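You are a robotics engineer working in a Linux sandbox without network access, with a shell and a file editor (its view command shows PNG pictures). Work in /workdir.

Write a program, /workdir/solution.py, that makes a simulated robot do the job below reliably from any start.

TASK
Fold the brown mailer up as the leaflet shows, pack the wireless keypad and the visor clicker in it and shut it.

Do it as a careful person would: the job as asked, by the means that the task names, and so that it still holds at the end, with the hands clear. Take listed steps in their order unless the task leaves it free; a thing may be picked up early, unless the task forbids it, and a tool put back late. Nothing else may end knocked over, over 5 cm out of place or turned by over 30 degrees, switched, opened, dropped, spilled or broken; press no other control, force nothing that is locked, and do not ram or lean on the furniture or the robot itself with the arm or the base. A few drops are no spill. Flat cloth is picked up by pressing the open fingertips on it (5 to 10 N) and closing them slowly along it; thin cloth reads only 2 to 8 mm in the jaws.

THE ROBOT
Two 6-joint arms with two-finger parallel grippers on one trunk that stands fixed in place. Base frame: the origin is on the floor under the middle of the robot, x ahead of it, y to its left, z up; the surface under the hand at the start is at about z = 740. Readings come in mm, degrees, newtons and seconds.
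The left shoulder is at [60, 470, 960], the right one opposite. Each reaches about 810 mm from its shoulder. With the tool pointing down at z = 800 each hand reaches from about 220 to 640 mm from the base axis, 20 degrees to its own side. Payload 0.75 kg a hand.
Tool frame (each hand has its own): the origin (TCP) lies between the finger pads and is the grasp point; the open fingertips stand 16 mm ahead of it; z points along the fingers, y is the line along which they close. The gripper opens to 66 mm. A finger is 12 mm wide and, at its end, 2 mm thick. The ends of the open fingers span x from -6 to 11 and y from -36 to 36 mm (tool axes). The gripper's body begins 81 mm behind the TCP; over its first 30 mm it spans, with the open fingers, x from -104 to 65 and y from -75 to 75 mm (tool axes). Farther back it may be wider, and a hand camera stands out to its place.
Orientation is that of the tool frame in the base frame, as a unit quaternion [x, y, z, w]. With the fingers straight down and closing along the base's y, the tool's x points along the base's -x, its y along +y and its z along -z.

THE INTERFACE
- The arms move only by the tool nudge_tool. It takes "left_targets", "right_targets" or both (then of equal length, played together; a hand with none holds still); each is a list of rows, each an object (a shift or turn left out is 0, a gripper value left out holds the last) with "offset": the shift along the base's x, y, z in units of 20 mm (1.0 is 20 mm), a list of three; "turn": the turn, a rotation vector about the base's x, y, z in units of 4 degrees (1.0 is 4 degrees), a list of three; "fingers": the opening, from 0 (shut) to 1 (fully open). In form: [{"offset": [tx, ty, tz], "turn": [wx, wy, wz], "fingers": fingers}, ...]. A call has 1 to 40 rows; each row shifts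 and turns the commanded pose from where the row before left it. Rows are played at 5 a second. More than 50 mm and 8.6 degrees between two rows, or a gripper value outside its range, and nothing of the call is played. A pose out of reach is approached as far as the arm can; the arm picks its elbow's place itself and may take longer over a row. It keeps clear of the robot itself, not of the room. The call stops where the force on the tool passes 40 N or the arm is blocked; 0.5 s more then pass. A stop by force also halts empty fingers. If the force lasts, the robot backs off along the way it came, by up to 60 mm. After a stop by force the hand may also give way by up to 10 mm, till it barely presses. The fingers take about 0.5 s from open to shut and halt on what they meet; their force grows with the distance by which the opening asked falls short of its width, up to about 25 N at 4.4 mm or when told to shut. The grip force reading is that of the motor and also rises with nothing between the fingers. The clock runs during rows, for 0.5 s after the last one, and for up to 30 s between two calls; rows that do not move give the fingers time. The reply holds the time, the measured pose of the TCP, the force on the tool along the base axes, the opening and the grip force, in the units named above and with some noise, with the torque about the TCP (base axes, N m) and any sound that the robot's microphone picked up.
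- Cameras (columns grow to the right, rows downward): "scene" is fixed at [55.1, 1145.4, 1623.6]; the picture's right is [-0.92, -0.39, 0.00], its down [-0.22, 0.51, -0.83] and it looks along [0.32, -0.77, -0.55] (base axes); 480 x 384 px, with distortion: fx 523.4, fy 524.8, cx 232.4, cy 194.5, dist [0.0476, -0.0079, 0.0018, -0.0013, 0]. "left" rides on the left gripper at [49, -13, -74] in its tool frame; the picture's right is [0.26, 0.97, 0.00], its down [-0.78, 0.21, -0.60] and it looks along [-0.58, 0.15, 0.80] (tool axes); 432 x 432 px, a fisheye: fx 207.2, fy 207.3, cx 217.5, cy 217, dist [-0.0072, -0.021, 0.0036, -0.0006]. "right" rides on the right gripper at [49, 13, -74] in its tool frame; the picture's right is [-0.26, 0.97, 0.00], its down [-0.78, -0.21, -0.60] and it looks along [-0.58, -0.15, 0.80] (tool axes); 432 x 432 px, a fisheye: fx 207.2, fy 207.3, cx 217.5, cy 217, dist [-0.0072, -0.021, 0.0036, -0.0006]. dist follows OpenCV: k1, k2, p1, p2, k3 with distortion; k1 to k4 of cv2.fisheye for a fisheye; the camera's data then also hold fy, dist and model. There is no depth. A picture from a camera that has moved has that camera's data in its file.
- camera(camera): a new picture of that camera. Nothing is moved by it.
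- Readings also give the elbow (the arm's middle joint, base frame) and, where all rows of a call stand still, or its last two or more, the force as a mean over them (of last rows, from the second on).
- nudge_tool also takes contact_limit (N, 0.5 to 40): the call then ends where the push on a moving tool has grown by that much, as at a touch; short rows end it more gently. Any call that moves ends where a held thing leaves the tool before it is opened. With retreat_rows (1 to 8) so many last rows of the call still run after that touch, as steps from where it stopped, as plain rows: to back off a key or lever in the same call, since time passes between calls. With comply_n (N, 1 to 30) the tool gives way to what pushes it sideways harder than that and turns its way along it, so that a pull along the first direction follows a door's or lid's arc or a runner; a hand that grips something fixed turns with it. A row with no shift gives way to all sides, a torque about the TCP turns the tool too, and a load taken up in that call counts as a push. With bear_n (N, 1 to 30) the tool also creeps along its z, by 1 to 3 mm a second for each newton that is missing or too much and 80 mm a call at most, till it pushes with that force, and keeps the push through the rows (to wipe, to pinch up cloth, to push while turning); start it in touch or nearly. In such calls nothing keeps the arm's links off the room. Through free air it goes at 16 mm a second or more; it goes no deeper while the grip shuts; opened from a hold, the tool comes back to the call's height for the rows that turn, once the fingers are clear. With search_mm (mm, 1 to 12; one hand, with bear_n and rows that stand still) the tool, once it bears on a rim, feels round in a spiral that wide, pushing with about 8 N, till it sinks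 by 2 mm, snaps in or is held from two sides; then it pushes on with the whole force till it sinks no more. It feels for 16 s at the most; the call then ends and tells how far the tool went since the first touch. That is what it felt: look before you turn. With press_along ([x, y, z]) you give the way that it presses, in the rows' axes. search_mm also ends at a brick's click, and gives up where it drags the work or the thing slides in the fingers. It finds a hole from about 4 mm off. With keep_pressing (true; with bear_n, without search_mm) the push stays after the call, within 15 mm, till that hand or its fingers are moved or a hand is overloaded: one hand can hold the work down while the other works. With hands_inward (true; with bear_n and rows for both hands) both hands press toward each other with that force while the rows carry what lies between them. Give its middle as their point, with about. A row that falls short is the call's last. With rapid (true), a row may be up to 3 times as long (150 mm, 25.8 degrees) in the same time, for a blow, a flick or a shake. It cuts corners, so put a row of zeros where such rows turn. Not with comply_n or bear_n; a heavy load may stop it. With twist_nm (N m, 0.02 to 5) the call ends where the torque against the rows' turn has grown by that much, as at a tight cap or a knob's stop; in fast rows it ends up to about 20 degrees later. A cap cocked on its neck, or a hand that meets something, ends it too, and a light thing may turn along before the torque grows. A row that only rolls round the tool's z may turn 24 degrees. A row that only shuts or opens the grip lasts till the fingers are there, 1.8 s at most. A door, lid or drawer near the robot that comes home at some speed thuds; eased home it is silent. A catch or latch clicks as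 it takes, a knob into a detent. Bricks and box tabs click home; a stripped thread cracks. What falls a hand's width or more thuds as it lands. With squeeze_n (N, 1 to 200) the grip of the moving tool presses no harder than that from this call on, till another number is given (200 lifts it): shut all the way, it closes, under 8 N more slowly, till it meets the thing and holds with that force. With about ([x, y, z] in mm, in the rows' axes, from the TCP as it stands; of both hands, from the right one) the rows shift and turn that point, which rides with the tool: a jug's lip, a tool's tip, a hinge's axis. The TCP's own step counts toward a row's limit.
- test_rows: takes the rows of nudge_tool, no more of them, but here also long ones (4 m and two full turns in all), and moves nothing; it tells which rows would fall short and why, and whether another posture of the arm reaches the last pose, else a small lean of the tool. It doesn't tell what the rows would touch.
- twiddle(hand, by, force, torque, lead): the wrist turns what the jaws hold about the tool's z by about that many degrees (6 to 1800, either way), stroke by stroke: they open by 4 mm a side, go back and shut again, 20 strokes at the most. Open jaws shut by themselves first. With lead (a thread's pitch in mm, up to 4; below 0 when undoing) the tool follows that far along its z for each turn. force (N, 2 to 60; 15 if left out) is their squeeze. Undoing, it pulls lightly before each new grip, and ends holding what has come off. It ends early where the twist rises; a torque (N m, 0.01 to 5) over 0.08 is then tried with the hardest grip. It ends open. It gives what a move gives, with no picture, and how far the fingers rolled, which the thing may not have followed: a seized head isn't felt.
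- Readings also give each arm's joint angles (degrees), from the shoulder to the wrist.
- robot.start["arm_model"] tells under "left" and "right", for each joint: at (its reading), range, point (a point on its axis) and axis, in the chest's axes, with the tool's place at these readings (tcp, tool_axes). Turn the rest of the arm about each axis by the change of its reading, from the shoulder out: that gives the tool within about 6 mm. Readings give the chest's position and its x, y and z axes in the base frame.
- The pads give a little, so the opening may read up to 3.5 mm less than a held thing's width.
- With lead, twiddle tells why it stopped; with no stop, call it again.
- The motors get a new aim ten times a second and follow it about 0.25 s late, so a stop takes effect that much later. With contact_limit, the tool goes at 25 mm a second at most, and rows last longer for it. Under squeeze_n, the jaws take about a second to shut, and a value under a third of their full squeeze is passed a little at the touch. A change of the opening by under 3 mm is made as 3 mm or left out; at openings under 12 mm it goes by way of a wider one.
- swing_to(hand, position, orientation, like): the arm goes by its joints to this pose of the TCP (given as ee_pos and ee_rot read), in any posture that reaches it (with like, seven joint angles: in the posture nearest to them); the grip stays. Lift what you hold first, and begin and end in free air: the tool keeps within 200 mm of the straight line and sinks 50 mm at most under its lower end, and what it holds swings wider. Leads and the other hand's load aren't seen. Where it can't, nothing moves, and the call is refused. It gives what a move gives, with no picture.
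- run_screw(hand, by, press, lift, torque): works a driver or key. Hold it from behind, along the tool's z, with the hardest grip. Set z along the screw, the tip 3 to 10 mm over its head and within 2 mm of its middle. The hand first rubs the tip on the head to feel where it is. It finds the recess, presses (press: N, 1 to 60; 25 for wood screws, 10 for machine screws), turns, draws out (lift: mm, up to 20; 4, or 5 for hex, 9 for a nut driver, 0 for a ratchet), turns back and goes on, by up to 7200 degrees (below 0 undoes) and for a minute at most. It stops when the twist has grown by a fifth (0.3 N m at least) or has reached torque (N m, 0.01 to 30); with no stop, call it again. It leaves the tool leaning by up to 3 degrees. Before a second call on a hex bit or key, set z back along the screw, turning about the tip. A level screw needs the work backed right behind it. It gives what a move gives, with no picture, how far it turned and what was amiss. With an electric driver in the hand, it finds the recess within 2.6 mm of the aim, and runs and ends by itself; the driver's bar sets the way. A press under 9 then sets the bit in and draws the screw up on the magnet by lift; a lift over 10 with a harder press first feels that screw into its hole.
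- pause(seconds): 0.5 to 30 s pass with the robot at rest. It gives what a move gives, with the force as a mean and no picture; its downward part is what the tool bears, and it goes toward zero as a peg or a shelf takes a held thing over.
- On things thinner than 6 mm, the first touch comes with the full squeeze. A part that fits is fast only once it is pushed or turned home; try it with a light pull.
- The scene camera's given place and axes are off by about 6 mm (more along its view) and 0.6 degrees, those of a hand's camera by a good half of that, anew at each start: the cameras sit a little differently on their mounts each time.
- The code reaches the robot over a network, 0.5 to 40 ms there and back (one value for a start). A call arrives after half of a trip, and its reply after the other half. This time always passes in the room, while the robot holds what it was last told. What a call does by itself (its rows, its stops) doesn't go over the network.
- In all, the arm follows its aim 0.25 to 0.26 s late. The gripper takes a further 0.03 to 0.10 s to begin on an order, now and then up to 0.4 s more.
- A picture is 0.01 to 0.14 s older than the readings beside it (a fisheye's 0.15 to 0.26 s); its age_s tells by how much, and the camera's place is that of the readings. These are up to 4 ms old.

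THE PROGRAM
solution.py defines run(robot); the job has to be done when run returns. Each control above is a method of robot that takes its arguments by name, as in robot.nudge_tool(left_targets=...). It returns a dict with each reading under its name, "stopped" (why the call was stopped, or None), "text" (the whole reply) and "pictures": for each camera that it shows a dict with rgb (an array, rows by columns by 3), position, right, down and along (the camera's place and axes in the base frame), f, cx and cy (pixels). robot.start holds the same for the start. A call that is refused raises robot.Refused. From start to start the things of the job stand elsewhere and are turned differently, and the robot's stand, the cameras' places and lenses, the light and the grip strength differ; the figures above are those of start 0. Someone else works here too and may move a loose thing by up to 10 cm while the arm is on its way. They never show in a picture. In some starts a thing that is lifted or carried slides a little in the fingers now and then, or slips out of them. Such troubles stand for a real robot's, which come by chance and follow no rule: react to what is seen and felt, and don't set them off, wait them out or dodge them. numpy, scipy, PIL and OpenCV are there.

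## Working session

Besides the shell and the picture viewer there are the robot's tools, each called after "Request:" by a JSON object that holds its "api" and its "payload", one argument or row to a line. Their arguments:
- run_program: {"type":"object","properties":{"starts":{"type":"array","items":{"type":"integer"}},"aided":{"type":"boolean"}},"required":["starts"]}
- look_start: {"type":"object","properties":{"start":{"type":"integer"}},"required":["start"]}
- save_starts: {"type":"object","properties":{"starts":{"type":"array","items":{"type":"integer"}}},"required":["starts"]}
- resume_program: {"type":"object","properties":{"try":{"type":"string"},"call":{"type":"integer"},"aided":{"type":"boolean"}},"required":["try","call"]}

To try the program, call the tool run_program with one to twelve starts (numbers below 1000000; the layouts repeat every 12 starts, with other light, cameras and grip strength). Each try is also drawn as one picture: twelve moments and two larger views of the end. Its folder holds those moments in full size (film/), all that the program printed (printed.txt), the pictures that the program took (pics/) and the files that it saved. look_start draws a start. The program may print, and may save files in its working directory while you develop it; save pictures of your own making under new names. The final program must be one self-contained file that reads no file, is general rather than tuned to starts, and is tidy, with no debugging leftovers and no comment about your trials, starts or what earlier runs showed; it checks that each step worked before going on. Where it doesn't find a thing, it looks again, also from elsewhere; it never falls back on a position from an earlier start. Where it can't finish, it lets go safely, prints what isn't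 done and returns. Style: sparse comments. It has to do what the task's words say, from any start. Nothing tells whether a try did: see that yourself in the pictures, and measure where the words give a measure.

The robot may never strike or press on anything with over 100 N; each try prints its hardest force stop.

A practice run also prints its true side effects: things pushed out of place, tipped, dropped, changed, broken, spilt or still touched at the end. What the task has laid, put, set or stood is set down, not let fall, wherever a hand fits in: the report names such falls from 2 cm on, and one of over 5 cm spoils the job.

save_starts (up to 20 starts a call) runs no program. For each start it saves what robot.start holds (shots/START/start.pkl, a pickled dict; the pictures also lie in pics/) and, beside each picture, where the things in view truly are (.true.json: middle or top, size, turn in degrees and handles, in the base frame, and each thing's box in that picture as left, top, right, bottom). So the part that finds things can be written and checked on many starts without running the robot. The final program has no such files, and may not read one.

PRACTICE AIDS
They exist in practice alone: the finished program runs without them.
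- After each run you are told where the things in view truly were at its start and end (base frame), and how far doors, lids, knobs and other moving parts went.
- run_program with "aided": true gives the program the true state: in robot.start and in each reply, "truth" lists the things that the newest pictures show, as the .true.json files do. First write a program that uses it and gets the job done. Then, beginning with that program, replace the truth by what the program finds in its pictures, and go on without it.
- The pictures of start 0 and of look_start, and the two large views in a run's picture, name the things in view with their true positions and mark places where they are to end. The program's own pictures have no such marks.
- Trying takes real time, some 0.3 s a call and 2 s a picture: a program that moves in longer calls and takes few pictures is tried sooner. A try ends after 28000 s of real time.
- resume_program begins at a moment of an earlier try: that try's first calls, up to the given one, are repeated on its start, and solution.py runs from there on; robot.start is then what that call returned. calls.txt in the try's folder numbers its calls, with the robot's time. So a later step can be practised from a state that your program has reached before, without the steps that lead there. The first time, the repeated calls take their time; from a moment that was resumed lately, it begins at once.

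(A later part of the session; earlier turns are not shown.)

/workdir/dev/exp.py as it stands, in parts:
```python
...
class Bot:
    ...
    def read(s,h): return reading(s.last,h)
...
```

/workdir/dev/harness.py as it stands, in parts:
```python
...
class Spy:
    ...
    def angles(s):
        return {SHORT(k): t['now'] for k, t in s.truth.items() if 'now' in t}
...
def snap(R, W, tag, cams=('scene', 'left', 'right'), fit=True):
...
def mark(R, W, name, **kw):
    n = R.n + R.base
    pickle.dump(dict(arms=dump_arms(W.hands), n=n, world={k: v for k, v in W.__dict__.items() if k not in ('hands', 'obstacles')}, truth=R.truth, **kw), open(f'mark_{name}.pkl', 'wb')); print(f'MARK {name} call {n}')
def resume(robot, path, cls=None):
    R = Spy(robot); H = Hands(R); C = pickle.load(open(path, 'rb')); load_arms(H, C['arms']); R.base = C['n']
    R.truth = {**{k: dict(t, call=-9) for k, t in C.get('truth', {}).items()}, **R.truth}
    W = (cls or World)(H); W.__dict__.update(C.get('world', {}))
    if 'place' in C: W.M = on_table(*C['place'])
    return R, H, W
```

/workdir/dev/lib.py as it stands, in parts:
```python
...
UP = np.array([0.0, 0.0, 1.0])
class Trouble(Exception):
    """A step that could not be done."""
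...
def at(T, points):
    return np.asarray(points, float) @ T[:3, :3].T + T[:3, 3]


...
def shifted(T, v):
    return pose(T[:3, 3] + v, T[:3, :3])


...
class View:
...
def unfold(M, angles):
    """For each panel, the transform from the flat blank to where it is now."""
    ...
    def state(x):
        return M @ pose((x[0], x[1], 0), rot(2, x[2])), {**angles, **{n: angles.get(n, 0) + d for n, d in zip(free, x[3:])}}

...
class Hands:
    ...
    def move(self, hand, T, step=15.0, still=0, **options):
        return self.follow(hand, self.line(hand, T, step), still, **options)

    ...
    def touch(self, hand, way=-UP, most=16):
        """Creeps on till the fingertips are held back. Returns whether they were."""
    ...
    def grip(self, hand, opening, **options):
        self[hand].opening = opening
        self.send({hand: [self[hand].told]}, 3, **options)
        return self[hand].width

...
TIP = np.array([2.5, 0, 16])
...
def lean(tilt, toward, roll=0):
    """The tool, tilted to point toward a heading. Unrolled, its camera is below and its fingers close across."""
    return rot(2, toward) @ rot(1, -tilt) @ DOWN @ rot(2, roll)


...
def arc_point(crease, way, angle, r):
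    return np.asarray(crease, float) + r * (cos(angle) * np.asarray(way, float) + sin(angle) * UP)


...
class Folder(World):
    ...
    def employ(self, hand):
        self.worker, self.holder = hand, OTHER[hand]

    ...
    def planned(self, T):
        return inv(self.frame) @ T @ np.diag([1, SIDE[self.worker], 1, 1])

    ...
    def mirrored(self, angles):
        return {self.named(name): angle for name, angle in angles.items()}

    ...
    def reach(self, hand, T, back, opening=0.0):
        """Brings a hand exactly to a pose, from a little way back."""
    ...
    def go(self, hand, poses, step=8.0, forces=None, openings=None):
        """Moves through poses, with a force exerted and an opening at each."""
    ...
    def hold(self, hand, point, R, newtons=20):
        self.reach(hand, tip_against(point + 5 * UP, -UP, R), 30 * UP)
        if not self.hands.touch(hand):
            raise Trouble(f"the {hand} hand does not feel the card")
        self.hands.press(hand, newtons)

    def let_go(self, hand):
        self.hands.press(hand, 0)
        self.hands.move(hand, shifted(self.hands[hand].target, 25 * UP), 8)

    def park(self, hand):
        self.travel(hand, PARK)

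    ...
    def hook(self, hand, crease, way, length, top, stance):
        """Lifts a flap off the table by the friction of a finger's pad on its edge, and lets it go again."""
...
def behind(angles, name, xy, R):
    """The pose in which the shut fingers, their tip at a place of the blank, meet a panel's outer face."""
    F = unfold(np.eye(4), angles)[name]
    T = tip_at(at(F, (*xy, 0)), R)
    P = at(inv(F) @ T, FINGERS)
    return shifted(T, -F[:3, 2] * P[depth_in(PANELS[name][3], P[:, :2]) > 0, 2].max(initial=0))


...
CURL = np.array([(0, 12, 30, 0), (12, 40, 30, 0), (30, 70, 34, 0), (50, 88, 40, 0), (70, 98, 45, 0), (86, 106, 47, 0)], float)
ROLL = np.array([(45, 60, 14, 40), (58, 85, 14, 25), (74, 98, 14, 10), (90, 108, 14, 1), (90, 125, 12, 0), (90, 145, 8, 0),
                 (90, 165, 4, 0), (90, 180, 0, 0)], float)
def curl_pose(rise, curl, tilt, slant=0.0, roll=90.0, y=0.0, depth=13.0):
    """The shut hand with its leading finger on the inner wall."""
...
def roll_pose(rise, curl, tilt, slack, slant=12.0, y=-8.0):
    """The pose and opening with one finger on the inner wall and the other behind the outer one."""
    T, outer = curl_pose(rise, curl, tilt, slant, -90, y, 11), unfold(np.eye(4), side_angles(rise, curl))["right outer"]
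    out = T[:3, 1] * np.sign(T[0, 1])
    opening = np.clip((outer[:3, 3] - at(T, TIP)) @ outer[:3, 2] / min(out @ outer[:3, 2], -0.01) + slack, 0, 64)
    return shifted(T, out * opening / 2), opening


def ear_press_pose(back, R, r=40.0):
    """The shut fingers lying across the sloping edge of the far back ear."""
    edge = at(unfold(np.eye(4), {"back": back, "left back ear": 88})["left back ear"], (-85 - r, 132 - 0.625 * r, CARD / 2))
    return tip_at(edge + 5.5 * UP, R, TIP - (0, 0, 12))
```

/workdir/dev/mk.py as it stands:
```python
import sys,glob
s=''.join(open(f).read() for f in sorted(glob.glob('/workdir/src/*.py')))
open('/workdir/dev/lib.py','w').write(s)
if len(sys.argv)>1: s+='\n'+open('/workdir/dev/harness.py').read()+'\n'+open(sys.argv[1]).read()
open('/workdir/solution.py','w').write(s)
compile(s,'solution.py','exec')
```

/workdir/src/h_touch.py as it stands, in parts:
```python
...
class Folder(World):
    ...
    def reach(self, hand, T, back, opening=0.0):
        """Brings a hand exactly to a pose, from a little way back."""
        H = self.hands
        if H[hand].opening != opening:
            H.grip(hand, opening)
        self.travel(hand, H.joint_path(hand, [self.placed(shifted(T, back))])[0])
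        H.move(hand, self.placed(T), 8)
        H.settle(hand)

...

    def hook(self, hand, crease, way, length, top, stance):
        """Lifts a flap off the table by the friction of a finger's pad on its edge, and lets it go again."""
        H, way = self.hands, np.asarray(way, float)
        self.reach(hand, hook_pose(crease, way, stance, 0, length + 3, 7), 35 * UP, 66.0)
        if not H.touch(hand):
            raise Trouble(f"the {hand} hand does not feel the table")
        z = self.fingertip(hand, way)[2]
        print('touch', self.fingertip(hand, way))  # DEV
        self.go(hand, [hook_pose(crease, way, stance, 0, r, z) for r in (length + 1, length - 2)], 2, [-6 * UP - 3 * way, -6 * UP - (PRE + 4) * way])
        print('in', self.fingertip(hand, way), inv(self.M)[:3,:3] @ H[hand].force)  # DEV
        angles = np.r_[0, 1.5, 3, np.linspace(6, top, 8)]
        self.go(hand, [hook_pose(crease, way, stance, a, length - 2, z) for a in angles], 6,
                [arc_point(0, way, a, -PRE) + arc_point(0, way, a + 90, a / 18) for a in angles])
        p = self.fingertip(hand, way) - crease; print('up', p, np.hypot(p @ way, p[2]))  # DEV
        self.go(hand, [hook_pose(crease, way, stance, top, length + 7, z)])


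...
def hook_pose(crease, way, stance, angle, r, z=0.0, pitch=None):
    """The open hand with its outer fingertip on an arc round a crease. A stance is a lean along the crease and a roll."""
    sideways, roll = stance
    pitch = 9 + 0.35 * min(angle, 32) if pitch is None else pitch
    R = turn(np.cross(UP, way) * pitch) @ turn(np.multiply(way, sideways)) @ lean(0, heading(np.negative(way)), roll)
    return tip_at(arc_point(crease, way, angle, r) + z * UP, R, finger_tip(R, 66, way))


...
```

```bash
cd /workdir && cat > dev/st.py <<'E'
def ear(R,W,name,sg,l0,l1,top=142,hold=8):
    H=W.hands;h=W.worker;base=W.mirrored(W.angles)
    def P(a):
        t=np.clip(a/145,0,1);return behind({**base,name:a},name,(85+38,sg*(56.5+20)),lean(*(np.array(l0)*(1-t)+np.array(l1)*t)))
    def F(a): return unfold(np.eye(4),{**base,name:a})[name][:3,2]*max(a,0)/45
    a0=base.get(name,0);n=unfold(np.eye(4),base)[name][:3,2]
    W.reach(h,shifted(P(a0),-8*n),np.array([25,0,25.])-6*n)
    A=np.linspace(a0,top,16);W.go(h,[P(a) for a in A],8,[F(a) for a in A])
    R.pause(seconds=hold)
    W.go(h,[P(a) for a in np.linspace(top,65,8)]+[shifted(P(65),(25,0,25))]);snap(R,W,'ear')
def ears(R,W):
    ear(R,W,'right back ear',1,(52,175,40),(46,158,40))
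    ear(R,W,'right front ear',-1,(50,177,66),(50,177,66))
def key(table,u): return [np.interp(u,np.arange(len(table)),c) for c in table.T]
def side_now(W):
    A=W.mirrored(W.angles);return A.get('right outer',0),A.get('right top',0)+A.get('right inner',0)
def curl(R,W):
    H=W.hands;h=W.worker
    for k in range(3):
        W.hook(h,(153,0,0),(1,0,0),62,55,(0,90));snap(R,W,'hooked')
        if sum(side_now(W))>13: break
    T=curl_pose(*side_now(W),30);W.reach(h,shifted(T,(8,0,0)),(10,0,30),0.)
    u0=0.3+np.clip((sum(side_now(W))-12)/40,0,1)
    W.go(h,[T]+[curl_pose(*key(CURL,u)[:3]) for u in np.linspace(u0,5,18)],6);R.pause(seconds=8);print(state(W,h));snap(R,W,'curl')
    W.go(h,[curl_pose(*key(CURL,u)[:3]) for u in np.linspace(5,2,8)]+[shifted(curl_pose(*CURL[2,:3]),(25,0,15))]);snap(R,W,'curled')
def right_back(R,W,N=14):
    H=W.hands;h=W.holder;L=lean(58,15,0);b=W.angles['back']
    W.reach(h,shifted(ear_press_pose(b,L),6*UP),(-10,0,25),0.);print(H.touch(h),state(W,h));snap(R,W,'onear')
    dz=(at(W.planned(H[h].T),TIP)-at(ear_press_pose(b,L),TIP))[2]
    A=np.linspace(b,91,8);W.go(h,[shifted(ear_press_pose(a,L),dz*UP) for a in A],4,[(0,0,-f) for f in np.linspace(6,N,8)]);print(state(W,h));snap(R,W,'upright')
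def roll(R,W,stops=(3,4,5,6,7)):
    H=W.hands;h=W.worker;o,c=side_now(W)
    T,w=roll_pose(o,c,14,40);n=arc_point(0,(1,0,0),o+c+90,1)
    W.reach(h,shifted(T,-8*n),-20*n+15*UP,w);u0=float(np.interp(o+c+15,ROLL[:,0]+ROLL[:,1],np.arange(len(ROLL))))
    W.go(h,[T])
    for u1 in stops:
        K=[key(ROLL,u) for u in np.linspace(u0,u1,int((u1-u0)*4)+1)];u0=u1;S=[roll_pose(*k) for k in K]
        W.go(h,[s[0] for s in S],6,None,[s[1] for s in S]);print(np.array(K[-1][:2]),state(W,h));snap(R,W,f'u{u1}')
    print(H.grip(W.worker,0));snap(R,W,'pinch')
E
cat > dev/e7.py <<'E'
exec(open('/workdir/dev/st.py').read())
def run(robot):
    R,H,W=resume(robot,'/workdir/runs/042_start55/mark_side.pkl',Folder)
    snap(R,W,'start');assert R.truth['left inner wall']['now']>40 and R.truth['left inner wall']['call']>0
    W.let_go(W.holder);W.park(W.holder)
    right_back(R,W);roll(R,W)
    H.grip(W.worker,40);snap(R,W,'open');H.move(W.worker,shifted(H[W.worker].target,60*UP));W.let_go(W.holder);W.park(W.worker);W.park(W.holder);snap(R,W,'end');mark(R,W,'side')
E
python3 dev/mk.py dev/e7.py
```

```text
(no output)
```

Request:
{"api": "resume_program", "payload": {
  "try": "042_start55",
  "call": 463,
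  "aided": true
}}

```text
start 55: the program crashed; ended at 631 s after 3 calls; force stops 0; side effects: wj mailer is still touched; picture: runs/043_start55/film.png
truly, at the start (base frame, mm): brown mailer middle [315.0, 5.0, 741.0], turned -84.0 degrees; wireless keypad middle [530.0, -281.0, 749.0], turned -144.0 degrees; brown mailer inside top [319.0, 5.0, 743.0], turned -84.0 degrees; visor clicker middle [429.0, 254.0, 748.0], turned 108.0 degrees; brown mailer right back ear middle [411.0, -96.0, 741.0], turned to 0.0 degrees (shut 90.0, open 0.0); brown mailer right wall top middle [330.0, -148.0, 741.0], turned to 0.0 degrees (shut 90.0, open 0.0); brown mailer right inner wall middle [333.0, -181.0, 741.0], turned to 0.0 degrees (shut 90.0, open 0.0); brown mailer right outer wall middle [327.0, -114.0, 741.0], turned to -0.0 degrees (shut 90.0, open 0.0); brown mailer right lid wing middle [497.0, -77.0, 741.0], turned to 0.0 degrees (shut 90.0, open 0.0); brown mailer right front ear middle [240.0, -113.0, 741.0], turned to -0.0 degrees (shut 90.0, open 0.0); brown mailer back wall middle [401.0, 13.0, 741.0], turned to -0.0 degrees (shut 90.0, open 0.0); brown mailer lid middle [486.0, 22.0, 741.0], turned to -0.0 degrees (shut 90.0, open 0.0); brown mailer front wall middle [228.0, -4.0, 741.0], turned to 0.0 degrees (shut 90.0, open 0.0); brown mailer left outer wall middle [303.0, 123.0, 741.0], turned to -0.0 degrees (shut 90.0, open 0.0); brown mailer left front ear middle [219.0, 105.0, 741.0], turned to -0.0 degrees (shut 90.0, open 0.0); brown mailer left wall top middle [300.0, 157.0, 741.0], turned to 0.0 degrees (shut 90.0, open 0.0)
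truly, at the end (base frame, mm): brown mailer middle [381.0, -38.0, 741.0], turned -89.0 degrees; wireless keypad middle [534.0, -210.0, 749.0], turned -148.0 degrees; brown mailer inside top [385.0, -38.0, 743.0], turned -89.0 degrees; visor clicker middle [429.0, 254.0, 748.0], turned 108.0 degrees; brown mailer front wall middle [295.0, -40.0, 742.0], turned to 0.0 degrees (shut 90.0, open 0.0); brown mailer right front ear middle [298.0, -149.0, 742.0], turned to 0.0 degrees (shut 90.0, open 0.0); brown mailer right outer wall middle [384.0, -157.0, 742.0], turned to 0.1 degrees (shut 90.0, open 0.0); brown mailer right wall top middle [384.0, -191.0, 742.0], turned to 0.3 degrees (shut 90.0, open 0.0); brown mailer back wall middle [468.0, -36.0, 742.0], turned to -0.0 degrees (shut 90.0, open 0.0); brown mailer right back ear middle [469.0, -146.0, 742.0], turned to 0.3 degrees (shut 90.0, open 0.0); brown mailer right inner wall middle [385.0, -224.0, 742.0], turned to -0.1 degrees (shut 90.0, open 0.0); brown mailer left front ear middle [293.0, 70.0, 742.0], turned to 0.0 degrees (shut 90.0, open 0.0); brown mailer left outer wall middle [379.0, 81.0, 742.0], turned to 0.0 degrees (shut 90.0, open 0.0); brown mailer left back ear middle [465.0, 74.0, 742.0], turned to 0.0 degrees (shut 90.0, open 0.0); brown mailer left wall top middle [378.0, 115.0, 742.0], turned to 0.5 degrees (shut 90.0, open 0.0); brown mailer lid middle [554.0, -34.0, 742.0], turned to 0.0 degrees (shut 90.0, open 0.0)
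truly, parts that move: brown mailer right back ear turns from 90 (shut) to 0 (open) degrees: 0 at the start, 0 to 0.3 on the way, 0.3 at the end; brown mailer right wall top turns from 90 (shut) to 0 (open) degrees: 0 at the start, 0 to 0.4 on the way, 0.3 at the end; brown mailer right inner wall turns from 90 (shut) to 0 (open) degrees: 0 at the start, -0.1 to 0 on the way, -0.1 at the end; brown mailer right outer wall turns from 90 (shut) to 0 (open) degrees: -0 at the start, -0 to 0.2 on the way, 0.1 at the end; brown mailer right lid wing turns from 90 (shut) to 0 (open) degrees: 0 at the start, 0 to 0 on the way, 0 at the end; brown mailer right front ear turns from 90 (shut) to 0 (open) degrees: -0 at the start, -0 to -0 on the way, 0 at the end; brown mailer back wall turns from 90 (shut) to 0 (open) degrees: -0 at the start, -0 to -0 on the way, -0 at the end; brown mailer lid turns from 90 (shut) to 0 (open) degrees: -0 at the start, -0 to -0 on the way, 0 at the end
[3] start: box 381,-38,-89 Linner?=64 | fit [ 1.5 -1.3] 0.0 0.78
Traceback (most recent call last):
  File "solution.py", line 1082, in run
    snap(R,W,'start');assert R.truth['left inner wall']['now']>40 and R.truth['left inner wall']['call']>0
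                             ^^^^^^^^^^^^^^^^^^^^^^^^^^^^^^^^^^^^^^^^^^^^^^^^^^^^^^^^^^^^^^^^^^^^^^^^^^^^^
AssertionError
```

```bash
cd /workdir && cat > dev/e7.py <<'E'
exec(open('/workdir/dev/st.py').read())
def run(robot):
    R,H,W=resume(robot,'/workdir/runs/038_start55/mark_front.pkl',Folder);R.base-=1
    for h in ('right','left'):
        W.employ(h)
        W.hold(W.holder,np.array([-18,-15,3.]),lean(24,0,177),20)
        ears(R,W)
        if h=='right': W.park(h);W.let_go(W.holder);W.park(W.holder)
    curl(R,W);W.park(W.worker)
    W.let_go(W.holder);W.park(W.holder);snap(R,W,'free');mark(R,W,'curled')
    right_back(R,W);roll(R,W)
    H.grip(W.worker,40);snap(R,W,'open');H.move(W.worker,shifted(H[W.worker].target,60*UP));W.let_go(W.holder);W.park(W.worker);W.park(W.holder);snap(R,W,'end');mark(R,W,'side')
E
python3 dev/mk.py dev/e7.py
```

```text
(no output)
```

Request:
{"api": "resume_program", "payload": {
  "try": "038_start55",
  "call": 307,
  "aided": true
}}

```text
start 55: the program ran to its end; ended at 704 s after 191 calls; force stops 0; side effects: none; picture: runs/044_start55/film.png
truly, at the start (base frame, mm): brown mailer middle [315.0, 5.0, 741.0], turned -84.0 degrees; wireless keypad middle [530.0, -281.0, 749.0], turned -144.0 degrees; brown mailer inside top [319.0, 5.0, 743.0], turned -84.0 degrees; visor clicker middle [429.0, 254.0, 748.0], turned 108.0 degrees; brown mailer right back ear middle [411.0, -96.0, 741.0], turned to 0.0 degrees (shut 90.0, open 0.0); brown mailer right wall top middle [330.0, -148.0, 741.0], turned to 0.0 degrees (shut 90.0, open 0.0); brown mailer right inner wall middle [333.0, -181.0, 741.0], turned to 0.0 degrees (shut 90.0, open 0.0); brown mailer right outer wall middle [327.0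, -114.0, 741.0], turned to -0.0 degrees (shut 90.0, open 0.0); brown mailer right lid wing middle [497.0, -77.0, 741.0], turned to 0.0 degrees (shut 90.0, open 0.0); brown mailer right front ear middle [240.0, -113.0, 741.0], turned to -0.0 degrees (shut 90.0, open 0.0); brown mailer back wall middle [401.0, 13.0, 741.0], turned to -0.0 degrees (shut 90.0, open 0.0); brown mailer lid middle [486.0, 22.0, 741.0], turned to -0.0 degrees (shut 90.0, open 0.0); brown mailer front wall middle [228.0, -4.0, 741.0], turned to 0.0 degrees (shut 90.0, open 0.0); brown mailer left outer wall middle [303.0, 123.0, 741.0], turned to -0.0 degrees (shut 90.0, open 0.0); brown mailer left front ear middle [219.0, 105.0, 741.0], turned to -0.0 degrees (shut 90.0, open 0.0); brown mailer left wall top middle [300.0, 157.0, 741.0], turned to 0.0 degrees (shut 90.0, open 0.0)
truly, at the end (base frame, mm): brown mailer middle [383.0, -40.0, 741.0], turned -90.0 degrees; wireless keypad middle [344.0, -420.0, 749.0], turned -144.0 degrees; brown mailer inside top [387.0, -40.0, 743.0], turned -90.0 degrees; visor clicker middle [429.0, 254.0, 748.0], turned 108.0 degrees; brown mailer right lid wing middle [469.0, -139.0, 854.0], turned to -1.0 degrees (shut 90.0, open 0.0); brown mailer right inner wall middle [383.0, -226.0, 742.0], turned to -0.1 degrees (shut 90.0, open 0.0); brown mailer tuck flap middle [490.0, -40.0, 932.0], turned to -0.0 degrees (shut 90.0, open 0.0); brown mailer right wall top middle [383.0, -193.0, 742.0], turned to 0.7 degrees (shut 90.0, open 0.0); brown mailer right back ear middle [423.0, -128.0, 776.0], turned to 84.0 degrees (shut 90.0, open 0.0); brown mailer left lid wing middle [468.0, 59.0, 854.0], turned to 1.5 degrees (shut 90.0, open 0.0); mailer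 leaflet middle [659.0, 360.0, 873.0], turned -89.0 degrees; brown mailer right front ear middle [347.0, -127.0, 774.0], turned to 85.2 degrees (shut 90.0, open 0.0); brown mailer left inner wall middle [383.0, 70.0, 816.0], turned to 80.5 degrees (shut 90.0, open 0.0); brown mailer right outer wall middle [383.0, -159.0, 742.0], turned to 0.1 degrees (shut 90.0, open 0.0); brown mailer left wall top middle [383.0, 88.0, 792.0], turned to 1.5 degrees (shut 90.0, open 0.0); brown mailer lid middle [469.0, -40.0, 854.0], turned to -1.1 degrees (shut 90.0, open 0.0)
truly, parts that move: brown mailer right back ear turns from 90 (shut) to 0 (open) degrees: 0 at the start, 0 to 142.4 on the way, 84 at the end; brown mailer right wall top turns from 90 (shut) to 0 (open) degrees: 0 at the start, 0 to 0.9 on the way, 0.7 at the end; brown mailer right inner wall turns from 90 (shut) to 0 (open) degrees: 0 at the start, -0.1 to 0 on the way, -0.1 at the end; brown mailer right outer wall turns from 90 (shut) to 0 (open) degrees: -0 at the start, -0 to 0.2 on the way, 0.1 at the end; brown mailer right lid wing turns from 90 (shut) to 0 (open) degrees: 0 at the start, -1.3 to 0 on the way, -1 at the end; brown mailer right front ear turns from 90 (shut) to 0 (open) degrees: -0 at the start, -8.5 to 144.3 on the way, 85.2 at the end; brown mailer back wall turns from 90 (shut) to 0 (open) degrees: -0 at the start, -0 to 92.5 on the way, 75.8 at the end; brown mailer lid turns from 90 (shut) to 0 (open) degrees: -0 at the start, -1.1 to -0 on the way, -1.1 at the end
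0436954069802
[102] hooked: box 381,-36,-91 back=64 front=78 Lbe=84 Lfe=86 Linner=18 Rbe=84 Rfe=85 | fit [-1.8  0.7] 0.4 0.61
l tip [48.4  1.2 64.4] aim [49.6 -0.  61.7] F [ 5.  -5.3  4.7] w 0.0
[116] curl: box 381,-36,-91 back=64 front=78 Lbe=89 Lfe=89 Linner=90 Louter=89 Ltop=12 Rbe=84 Rfe=85 | fit [-2.   2.1] 0.4 0.50
[120] curled: box 381,-36,-91 back=64 front=78 Lbe?=84 Lfe=86 Linner=53 Louter=50 Rbe=84 Rfe=85 | fit [-1.6  2.1] 0.4 0.61
[127] free: box 381,-36,-91 back?=64 front?=78 Lbe?=84 Lfe?=86 Linner=53 Louter=50 Rbe=84 Rfe=85 | fit [1.7 1.2] -0.1 0.64
MARK curled call 434
True r tip [-74.9  46.1  68.1] aim [-76.6  45.7  63.6] F [-1.7 -4.1  9.6] w 0.0
[140] onear: box 381,-36,-91 TILT 1 back=64 front=78 Lbe=84 Lfe=86 Linner?=53 Louter?=50 Rbe=82 Rfe=85 | fit [-2.8  1.4] -1.1 0.48
r tip [-78.   20.6  53.8] aim [-76.6  18.3  55. ] F [ 1.8  2.7 14.7] w 0.0
[144] upright: box 383,-36,-90 back=92 front=78 Lbe=88 Lfe=86 Linner?=53 Louter?=50 Rbe=84 Rfe=85 | fit [-3.   1.5] 0.7 0.62
[ 90. 108.] l tip [71.2 -3.4 55.5] aim [67.5 -8.  50.9] F [12.6 -5.6  6.4] w 48.4
[158] u3: box 382,-36,-90 back=92 front=78 Lbe=89 Lfe=87 Linner=105 Lwing=-3 Louter=80 Ltop=6 Rbe=83 Rfe=85 | fit [-2.1  1.7] 1.8 0.69
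[ 90. 125.] l tip [71.8 -0.4 50.3] aim [69.5 -8.  40.2] F [13.1 -6.6 10.9] w 43.7
[162] u4: box 382,-36,-90 back=92 front=78 Lbe=89 Lfe=88 Linner=114 Louter=83 Ltop=4 Rbe=83 Rfe=85 | fit [-2.4  2. ] 1.5 0.78
[ 90. 145.] l tip [70.6 -1.2 48.2] aim [73.8 -8.  29.9] F [ 15.6 -10.1  19.6] w 39.5
[166] u5: box 383,-36,-90 back?=92 front=79 Lbe=89 Lfe=88 Linner=125 Louter=86 Ltop=-4 Rbe=83 Rfe=85 | fit [-1.8  1. ] 1.4 0.75
[ 90. 165.] l tip [72.3 -0.7 46.3] aim [79.5 -8.  21.5] F [12.8 -8.8 21.6] w 32.8
[170] u6: box 383,-37,-91 back?=92 front=80 Lbe=89 Lfe=89 Linner=131 Lwing=4 Louter=88 Ltop=-4 Rbe=84 Rfe=85 | fit [-2.1  0.9] 2.6 0.62
[ 90. 180.] l tip [73.6 -0.1 45.3] aim [85.  -8.  17.6] F [ 7.9 -5.7 20.9] w 30.2
[174] u7: box 383,-37,-91 back?=92 front=81 Lbe=89 Lfe=89 Linner=135 Lwing=11 Louter=89 Ltop=-3 Rbe=84 Rfe=85 | fit [-1.6  1.3] 2.6 0.58
24.1
[178] pinch: box 383,-37,-91 back?=92 front=82 Lbe=90 Lfe=90 Linner=140 Lwing=20 Louter=90 Ltop=-2 Rbe=84 Rfe=85 | fit [-1.9  1.7] 2.3 0.53
[182] open: box 383,-37,-91 back?=92 front=82 Lbe=90 Lfe=90 Linner=135 Lwing=-3 Louter=90 Ltop=14 Rbe=84 Rfe=85 | fit [-2.1  1.5] 2.2 0.55
[191] end: box 383,-40,-90 back?=76 front?=82 Lbe?=84 Lfe?=86 Linner=80 Louter=51 Rbe=84 Rfe=85 | fit [7.9 8.1] 1.4 0.59
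MARK side call 498
```

```bash
cd /workdir
cat > dev/e7.py <<'E'
exec(open('/workdir/dev/st.py').read())
def leave(R,W):
    H=W.hands;H.grip(W.worker,44);snap(R,W,'open');H.move(W.worker,shifted(H[W.worker].target,60*UP));snap(R,W,'left')
def run(robot):
    R,H,W=resume(robot,'/workdir/runs/038_start55/mark_front.pkl',Folder);R.base-=1
    for h in ('right','left'):
        W.employ(h)
        W.hold(W.holder,np.array([-18,-15,3.]),lean(24,0,177),20)
        ears(R,W)
        if h=='right': W.park(h);W.let_go(W.holder);W.park(W.holder)
    curl(R,W);W.park(W.worker)
    W.let_go(W.holder);W.park(W.holder);snap(R,W,'free');mark(R,W,'curled')
    right_back(R,W);W.let_go(W.holder);snap(R,W,'free')
    W.hold(W.holder,np.array([-35,-10,3.]),lean(30,0,177),20)
    roll(R,W,(3,5,7));R.pause(seconds=3);snap(R,W,'pinch2');leave(R,W)
    if side_now(W)[1]<160:
        W.let_go(W.holder);W.park(W.worker);W.park(W.holder);snap(R,W,'free');right_back(R,W)
        T=W.planned(H[W.holder].T);W.go(W.holder,[shifted(T,(0,3.5,2.5))],4,[(0,0,-5)]);snap(R,W,'eased')
        roll(R,W,(3,5,7));leave(R,W)
    W.let_go(W.holder);W.park(W.worker);W.park(W.holder);snap(R,W,'end');mark(R,W,'side')
E
python3 dev/mk.py dev/e7.py
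```

```text
(no output)
```

Request:
{"api": "resume_program", "payload": {
  "try": "038_start55",
  "call": 307,
  "aided": true
}}

```text
start 55: the program crashed; ended at 618 s after 117 calls; force stops 1, the hardest at 40 N; side effects: wj mailer left inner is still touched; picture: runs/045_start55/film.png
truly, at the start (base frame, mm): brown mailer middle [315.0, 5.0, 741.0], turned -84.0 degrees; wireless keypad middle [530.0, -281.0, 749.0], turned -144.0 degrees; brown mailer inside top [319.0, 5.0, 743.0], turned -84.0 degrees; visor clicker middle [429.0, 254.0, 748.0], turned 108.0 degrees; brown mailer right back ear middle [411.0, -96.0, 741.0], turned to 0.0 degrees (shut 90.0, open 0.0); brown mailer right wall top middle [330.0, -148.0, 741.0], turned to 0.0 degrees (shut 90.0, open 0.0); brown mailer right inner wall middle [333.0, -181.0, 741.0], turned to 0.0 degrees (shut 90.0, open 0.0); brown mailer right outer wall middle [327.0, -114.0, 741.0], turned to -0.0 degrees (shut 90.0, open 0.0); brown mailer right lid wing middle [497.0, -77.0, 741.0], turned to 0.0 degrees (shut 90.0, open 0.0); brown mailer right front ear middle [240.0, -113.0, 741.0], turned to -0.0 degrees (shut 90.0, open 0.0); brown mailer back wall middle [401.0, 13.0, 741.0], turned to -0.0 degrees (shut 90.0, open 0.0); brown mailer lid middle [486.0, 22.0, 741.0], turned to -0.0 degrees (shut 90.0, open 0.0); brown mailer front wall middle [228.0, -4.0, 741.0], turned to 0.0 degrees (shut 90.0, open 0.0); brown mailer left outer wall middle [303.0, 123.0, 741.0], turned to -0.0 degrees (shut 90.0, open 0.0); brown mailer left front ear middle [219.0, 105.0, 741.0], turned to -0.0 degrees (shut 90.0, open 0.0); brown mailer left wall top middle [300.0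, 157.0, 741.0], turned to 0.0 degrees (shut 90.0, open 0.0)
truly, at the end (base frame, mm): brown mailer middle [456.0, 199.0, 848.0], turned -81.0 degrees; wireless keypad middle [344.0, -420.0, 749.0], turned -144.0 degrees; brown mailer inside top [460.0, 199.0, 850.0], turned -81.0 degrees; visor clicker middle [429.0, 254.0, 748.0], turned 108.0 degrees; brown mailer left inner wall middle [431.0, 308.0, 984.0], turned to 23.4 degrees (shut 90.0, open 0.0); brown mailer left wall top middle [436.0, 306.0, 952.0], turned to 8.9 degrees (shut 90.0, open 0.0); brown mailer left outer wall middle [441.0, 288.0, 924.0], turned to 20.9 degrees (shut 90.0, open 0.0); brown mailer left front ear middle [400.0, 248.0, 921.0], turned to 82.3 degrees (shut 90.0, open 0.0); brown mailer left back ear middle [487.0, 253.0, 934.0], turned to 81.1 degrees (shut 90.0, open 0.0); brown mailer left lid wing middle [536.0, 223.0, 1006.0], turned to 0.0 degrees (shut 90.0, open 0.0); brown mailer front wall middle [389.0, 179.0, 862.0], turned to 71.4 degrees (shut 90.0, open 0.0); brown mailer back wall middle [522.0, 187.0, 880.0], turned to 66.9 degrees (shut 90.0, open 0.0); brown mailer lid middle [549.0, 143.0, 949.0], turned to -0.4 degrees (shut 90.0, open 0.0); brown mailer tuck flap middle [575.0, 101.0, 1014.0], turned to -0.0 degrees (shut 90.0, open 0.0); brown mailer right back ear middle [509.0, 109.0, 834.0], turned to 83.0 degrees (shut 90.0, open 0.0); brown mailer right front ear middle [419.0, 95.0, 811.0], turned to 49.7 degrees (shut 90.0, open 0.0)
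truly, parts that move: brown mailer right back ear turns from 90 (shut) to 0 (open) degrees: 0 at the start, 0 to 142.4 on the way, 83 at the end; brown mailer right wall top turns from 90 (shut) to 0 (open) degrees: 0 at the start, 0 to 0.9 on the way, 0.8 at the end; brown mailer right inner wall turns from 90 (shut) to 0 (open) degrees: 0 at the start, -0.1 to 3.9 on the way, 3.8 at the end; brown mailer right outer wall turns from 90 (shut) to 0 (open) degrees: -0 at the start, -0 to 9.2 on the way, 8.5 at the end; brown mailer right lid wing turns from 90 (shut) to 0 (open) degrees: 0 at the start, -1.3 to 0 on the way, -1.2 at the end; brown mailer right front ear turns from 90 (shut) to 0 (open) degrees: -0 at the start, -8.5 to 144.3 on the way, 49.7 at the end; brown mailer back wall turns from 90 (shut) to 0 (open) degrees: -0 at the start, -0 to 74.2 on the way, 66.9 at the end; brown mailer lid turns from 90 (shut) to 0 (open) degrees: -0 at the start, -0.6 to -0 on the way, -0.4 at the end
[24] ear: box 380,-37,-91 back=66 front=85 Lfe=-8 Rbe=84 Rfe=-8 | fit [-2.2  3.3] 1.0 0.68
[33] ear: box 380,-37,-91 back=66 front=80 Lfe=-8 Rbe=84 Rfe=86 | fit [-0.6  2.3] 1.1 0.47
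[60] ear: box 381,-37,-91 back=65 front=80 Lbe=82 Lfe=-8 Rbe=84 Rfe=85 | fit [1.4 2.3] 0.8 0.66
[72] ear: box 381,-37,-91 back=65 front=78 Lbe=82 Lfe=88 Rbe=84 Rfe=85 | fit [-3.4  0. ] 0.1 0.66
touch [217.7  -0.8   0.6]
in [211.4  -6.9   0.7] [-14.3  -8.2   9.5]
up [33.3 -6.  46.1] 56.85670045377155
[92] hooked: box 382,-38,-92 back=65 front=78 Lbe=82 Lfe=88 Linner=9 Louter=20 Ltop=11 Rbe=84 Rfe=85 | fit [-1.4  1.8] 1.1 0.68
  [102] ODD stopped in row 12 (right hand): the force on the tool passed its limit at 40 N (the readings are from after the stop); the commanded pose is now the measured one
l tip [184.   11.1  66.2] aim [184.   11.1  66.2] F [2.7 1.4 2.3] w 2.2
[106] curl: box 387,-23,-95 back=66 front=78 Lbe=82 Lfe=88 Linner=25 Louter=23 Ltop=11 Rbe=84 Rfe=71 | fit [-0.8  1.6] 1.3 0.54
[110] curled: box 407,-24,-90 TILT 9 back=66 front=78 Lbe=81 Lfe=82 Linner=18 Louter=21 Ltop=6 Rbe=83 Rfe=71 Router=9 | fit [ 3.3 -0.4] -0.3 0.26
[117] free: box 456,199,-81 TILT 36 back=67 front=71 Lbe=81 Lfe=82 Linner=23 Louter=21 Ltop=9 Rbe=83 Rfe=50 Rinner?=4 Router?=8 | fit [-0.9 -0. ] -4.0 0.19
Traceback (most recent call last):
  File "solution.py", line 1090, in run
    W.let_go(W.holder);W.park(W.holder);snap(R,W,'free');mark(R,W,'curled')
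                                        ~~~~^^^^^^^^^^^^
  File "solution.py", line 1063, in snap
    assert not STRICT or R.truth['brown mailer'].get('tilt', 0) < 25 and norm((M - W.M)[:3, 3]) < 12, 'box lost'
           ^^^^^^^^^^^^^^^^^^^^^^^^^^^^^^^^^^^^^^^^^^^^^^^^^^^^^^^^^^^^^^^^^^^^^^^^^^^^^^^^^^^^^^^^^
AssertionError: box lost
```

```bash
cd /workdir && sed -n '/MARK curled/,$p' $(ls -d runs/* | tail -1)/printed.txt | sed 's/ | fit.*//;s/Rbe.*//' | head -24
```

```text
(no output)
```

```bash
cd /workdir
python3 - <<'E'
s=open('src/h_touch.py').read()
s=s.replace("self.go(hand, [hook_pose(crease, way, stance, top, length + 7, z)])","self.go(hand, [hook_pose(crease, way, stance, top, length + 7, z), hook_pose(crease, way, stance, clear, length + 26, z)])")
s=s.replace("def hook(self, hand, crease, way, length, top, stance):","def hook(self, hand, crease, way, length, top, stance, clear=30):")
s=s.replace('''            H.grip(hand, opening)
''','''            if H.grip(hand, opening) > opening + 1.7 and not opening:
                raise Trouble(f"the {hand} hand has caught something")
''')
open('src/h_touch.py','w').write(s)
E
python3 dev/mk.py dev/e7.py
```

```text
(no output)
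```

Request:
{"api": "resume_program", "payload": {
  "try": "038_start55",
  "call": 307,
  "aided": true
}}

```text
start 55: the program ran to its end; ended at 779 s after 251 calls; force stops 0; side effects: none; picture: runs/046_start55/film.png
truly, at the start (base frame, mm): brown mailer middle [315.0, 5.0, 741.0], turned -84.0 degrees; wireless keypad middle [530.0, -281.0, 749.0], turned -144.0 degrees; brown mailer inside top [319.0, 5.0, 743.0], turned -84.0 degrees; visor clicker middle [429.0, 254.0, 748.0], turned 108.0 degrees; brown mailer right back ear middle [411.0, -96.0, 741.0], turned to 0.0 degrees (shut 90.0, open 0.0); brown mailer right wall top middle [330.0, -148.0, 741.0], turned to 0.0 degrees (shut 90.0, open 0.0); brown mailer right inner wall middle [333.0, -181.0, 741.0], turned to 0.0 degrees (shut 90.0, open 0.0); brown mailer right outer wall middle [327.0, -114.0, 741.0], turned to -0.0 degrees (shut 90.0, open 0.0); brown mailer right lid wing middle [497.0, -77.0, 741.0], turned to 0.0 degrees (shut 90.0, open 0.0); brown mailer right front ear middle [240.0, -113.0, 741.0], turned to -0.0 degrees (shut 90.0, open 0.0); brown mailer back wall middle [401.0, 13.0, 741.0], turned to -0.0 degrees (shut 90.0, open 0.0); brown mailer lid middle [486.0, 22.0, 741.0], turned to -0.0 degrees (shut 90.0, open 0.0); brown mailer front wall middle [228.0, -4.0, 741.0], turned to 0.0 degrees (shut 90.0, open 0.0); brown mailer left outer wall middle [303.0, 123.0, 741.0], turned to -0.0 degrees (shut 90.0, open 0.0); brown mailer left front ear middle [219.0, 105.0, 741.0], turned to -0.0 degrees (shut 90.0, open 0.0); brown mailer left wall top middle [300.0, 157.0, 741.0], turned to 0.0 degrees (shut 90.0, open 0.0)
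truly, at the end (base frame, mm): brown mailer middle [395.0, -47.0, 741.0], turned -89.0 degrees; wireless keypad middle [344.0, -420.0, 749.0], turned -144.0 degrees; brown mailer inside top [399.0, -47.0, 743.0], turned -89.0 degrees; visor clicker middle [429.0, 254.0, 748.0], turned 108.0 degrees; brown mailer right lid wing middle [482.0, -144.0, 855.0], turned to -1.0 degrees (shut 90.0, open 0.0); brown mailer right inner wall middle [399.0, -233.0, 743.0], turned to -0.1 degrees (shut 90.0, open 0.0); brown mailer tuck flap middle [498.0, -45.0, 933.0], turned to -0.0 degrees (shut 90.0, open 0.0); brown mailer right wall top middle [398.0, -200.0, 742.0], turned to 0.6 degrees (shut 90.0, open 0.0); brown mailer right back ear middle [437.0, -138.0, 776.0], turned to 74.7 degrees (shut 90.0, open 0.0); brown mailer right front ear middle [361.0, -141.0, 773.0], turned to 70.8 degrees (shut 90.0, open 0.0); brown mailer left lid wing middle [475.0, 54.0, 855.0], turned to 5.1 degrees (shut 90.0, open 0.0); mailer leaflet middle [659.0, 360.0, 873.0], turned -89.0 degrees; brown mailer right outer wall middle [397.0, -166.0, 742.0], turned to 0.6 degrees (shut 90.0, open 0.0); brown mailer lid middle [479.0, -45.0, 854.0], turned to 0.4 degrees (shut 90.0, open 0.0); brown mailer left wall top middle [392.0, 80.0, 793.0], turned to 26.0 degrees (shut 90.0, open 0.0); brown mailer left inner wall middle [392.0, 53.0, 808.0], turned to 77.9 degrees (shut 90.0, open 0.0)
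truly, parts that move: brown mailer right back ear turns from 90 (shut) to 0 (open) degrees: 0 at the start, 0 to 143 on the way, 74.7 at the end; brown mailer right wall top turns from 90 (shut) to 0 (open) degrees: 0 at the start, 0 to 0.9 on the way, 0.6 at the end; brown mailer right inner wall turns from 90 (shut) to 0 (open) degrees: 0 at the start, -0.1 to 0 on the way, -0.1 at the end; brown mailer right outer wall turns from 90 (shut) to 0 (open) degrees: -0 at the start, -0 to 0.6 on the way, 0.6 at the end; brown mailer right lid wing turns from 90 (shut) to 0 (open) degrees: 0 at the start, -1.3 to 0 on the way, -1 at the end; brown mailer right front ear turns from 90 (shut) to 0 (open) degrees: -0 at the start, -8.5 to 147.8 on the way, 70.8 at the end; brown mailer back wall turns from 90 (shut) to 0 (open) degrees: -0 at the start, -0 to 92.5 on the way, 75.9 at the end; brown mailer lid turns from 90 (shut) to 0 (open) degrees: -0 at the start, -0.6 to 0.4 on the way, 0.4 at the end
t=80 Lbe=89 Lfe=90 Linner=118 Louter=90 Ltop=32 Rbe=82 Rfe=69 | fit [-3.4  0.2] -1.2 0.40
23.2
[176] pinch: box 383,-39,-90 back=76 front=80 Lbe=89 Lfe=90 Linner=117 Louter=90 Ltop=36 Rbe=82 Rfe=69 | fit [-3.  3.] 1.0 0.39
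[180] pinch2: box 383,-39,-90 back=77 front=80 Lbe=90 Lfe=90 Linner=117 Louter=90 Ltop=42 Rbe=82 Rfe=69 | fit [-3.1  2.9] 0.8 0.34
[184] open: box 383,-39,-90 back=78 front=80 Lbe=89 Lfe=89 Linner=109 Louter=89 Ltop=34 Rbe=82 Rfe=69 | fit [-2.1  2.9] 1.0 0.51
[188] left: box 383,-39,-90 back=76 front=80 Lbe=83 Lfe=86 Linner=79 Louter=62 Ltop=24 Rbe=82 Rfe=69 | fit [0.9 1.1] 0.1 0.48
[196] free: box 384,-38,-91 back?=76 front?=80 Lbe?=83 Lfe?=86 Linner=68 Louter=51 Ltop=21 Rbe=82 Rfe=71 | fit [5.5 1.7] 0.4 0.42
True r tip [-74.9  31.2  64.3] aim [-76.6  32.8  61.4] F [-4.1 -6.  10.7] w 0.0
[205] onear: box 384,-38,-91 back=76 front=80 Lbe=83 Lfe=86 Linner?=68 Louter?=51 Ltop?=21 Rbe=82 Rfe=71 | fit [-0.   0.3] -0.5 0.60
r tip [-78.1  18.7  51.1] aim [-76.6  18.3  55.4] F [ 1.9  5.3 12.1] w 0.0
[209] upright: box 387,-39,-89 back=92 front=80 Lbe=88 Lfe=86 Linner=68 Louter?=51 Ltop?=21 Rbe=84 Rfe=71 | fit [-3.2  1.8] 0.9 0.51
[213] eased: box 388,-38,-89 back=92 front=80 Lbe=88 Lfe=86 Linner=68 Louter?=51 Ltop?=21 Rbe=84 Rfe=71 | fit [-2.2  1.8] 1.0 0.51
[ 90. 108.] l tip [71.1 -5.5 51.9] aim [67.5 -8.  50.9] F [10.9 -5.7  3.1] w 49.0
[223] u3: box 390,-40,-89 back=92 front=80 Lbe=89 Lfe=87 Linner=93 Louter=79 Ltop=24 Rbe=85 Rfe=71 | fit [-0.2 -0.4] 0.1 0.45
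[ 90. 145.] l tip [68.9 -4.3 48.8] aim [73.8 -8.  29.9] F [12.1 -7.8 17.6] w 38.9
[227] u5: box 392,-44,-89 back?=92 front=81 Lbe=89 Lfe=92 Linner=123 Louter=86 Ltop=-3 Rbe=89 Rfe=71 | fit [-2.   1.4] 1.6 0.62
[ 90. 180.] l tip [74.9 -3.4 38.9] aim [85.  -8.  17.6] F [ 5.5 -3.5 16.4] w 11.8
[231] u7: box 395,-51,-89 back=88 front=83 Lbe=90 Lfe=90 Linner=127 Lwing=5 Louter=90 Ltop=43 Rbe=87 Rfe=71 | fit [-3.   1.7] 0.9 0.50
8.4
[235] pinch: box 395,-51,-89 back=89 front=84 Lbe?=90 Lfe=90 Linner=123 Lwing=5 Louter=90 Ltop=56 Rbe=87 Rfe=71 | fit [-2.1  1.7] 1.5 0.53
[239] open: box 395,-51,-88 back=89 front=84 Lbe?=90 Lfe=89 Linner=120 Lwing=5 Louter=90 Ltop=42 Rbe=86 Rfe=71 | fit [-3.3  1.9] 0.1 0.46
[243] left: box 395,-47,-89 back=76 front=84 Lbe=83 Lfe=86 Linner=79 Lwing=5 Louter=52 Ltop=26 Rbe=75 Rfe=71 | fit [-0.9 -2.1] -0.0 0.31
[251] end: box 395,-47,-89 back?=76 front?=84 Lbe?=83 Lfe?=86 Linner=78 Lwing=5 Louter=52 Ltop=26 Rbe=75 Rfe=71 | fit [7.7 6.1] 0.8 0.62
MARK side call 558
```

```bash
cd /workdir && sed -n '/hooked/,$p' $(ls -d runs/* | tail -1)/printed.txt | sed 's/ | fit.*//;s/Rbe.*//' | head -24
```

```text
[98] hooked: box 381,-37,-91 back=64 front=79 Lbe=83 Lfe=86 Linner=15 
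l tip [47.5  1.6 67.6] aim [49.6 -0.  61.7] F [ 3.4 -2.8  4.9] w 0.0
[112] curl: box 382,-37,-91 back=64 front=79 Lbe=91 Lfe=86 Linner=94 Louter=75 Ltop=15 
[116] curled: box 382,-37,-91 back=64 front=79 Lbe=83 Lfe=86 Linner=55 Louter=39 Ltop=5 
[123] free: box 382,-37,-91 back?=64 front?=79 Lbe?=83 Lfe?=86 Linner=55 Louter=39 Ltop=5 
MARK curled call 430
True r tip [-76.   44.8  68.8] aim [-76.6  44.8  65.4] F [-1.4 -2.8  7.7] w 0.0
[131] onear: box 382,-37,-91 back=65 front=79 Lbe=83 Lfe=86 Linner?=55 Louter?=39 Ltop?=5 
r tip [-78.6  20.   52.8] aim [-76.6  18.3  55.9] F [ 2.8  4.6 12.8] w 0.0
[135] upright: box 383,-38,-90 back=92 front=79 Lbe=88 Lfe=86 Linner?=55 Louter?=39 Ltop?=5 
[140] free: box 384,-38,-90 back=76 front=79 Lbe=83 Lfe=86 Linner?=55 Louter?=39 Ltop?=5 
[ 90. 108.] l tip [71.5 -6.3 52.5] aim [67.5 -8.  50.9] F [ 6.7 -2.6  2.9] w 49.3
[164] u3: box 383,-38,-90 back=74 front=80 Lbe=89 Lfe=89 Linner=97 Louter=88 Ltop=13 
[ 90. 145.] l tip [72.4 -5.6 37.2] aim [73.8 -8.  29.9] F [ 5.5 -4.8  5.4] w 33.0
[168] u5: box 383,-38,-90 back=75 front=80 Lbe=90 Lfe=90 Linner=122 Louter=90 Ltop=15 
[ 90. 180.] l tip [75.5 -6.2 34.9] aim [85.  -8.  17.6] F [ 4.  -6.9 12.7] w 25.2
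[172] u7: box 383,-39,-90 back=75 front=80 Lbe=89 Lfe=90 Linner=118 Louter=90 Ltop=32 
23.2
[176] pinch: box 383,-39,-90 back=76 front=80 Lbe=89 Lfe=90 Linner=117 Louter=90 Ltop=36 
[180] pinch2: box 383,-39,-90 back=77 front=80 Lbe=90 Lfe=90 Linner=117 Louter=90 Ltop=42 
[184] open: box 383,-39,-90 back=78 front=80 Lbe=89 Lfe=89 Linner=109 Louter=89 Ltop=34 
[188] left: box 383,-39,-90 back=76 front=80 Lbe=83 Lfe=86 Linner=79 Louter=62 Ltop=24 
[196] free: box 384,-38,-91 back?=76 front?=80 Lbe?=83 Lfe?=86 Linner=68 Louter=51 Ltop=21 
True r tip [-74.9  31.2  64.3] aim [-76.6  32.8  61.4] F [-4.1 -6.  10.7] w 0.0
```

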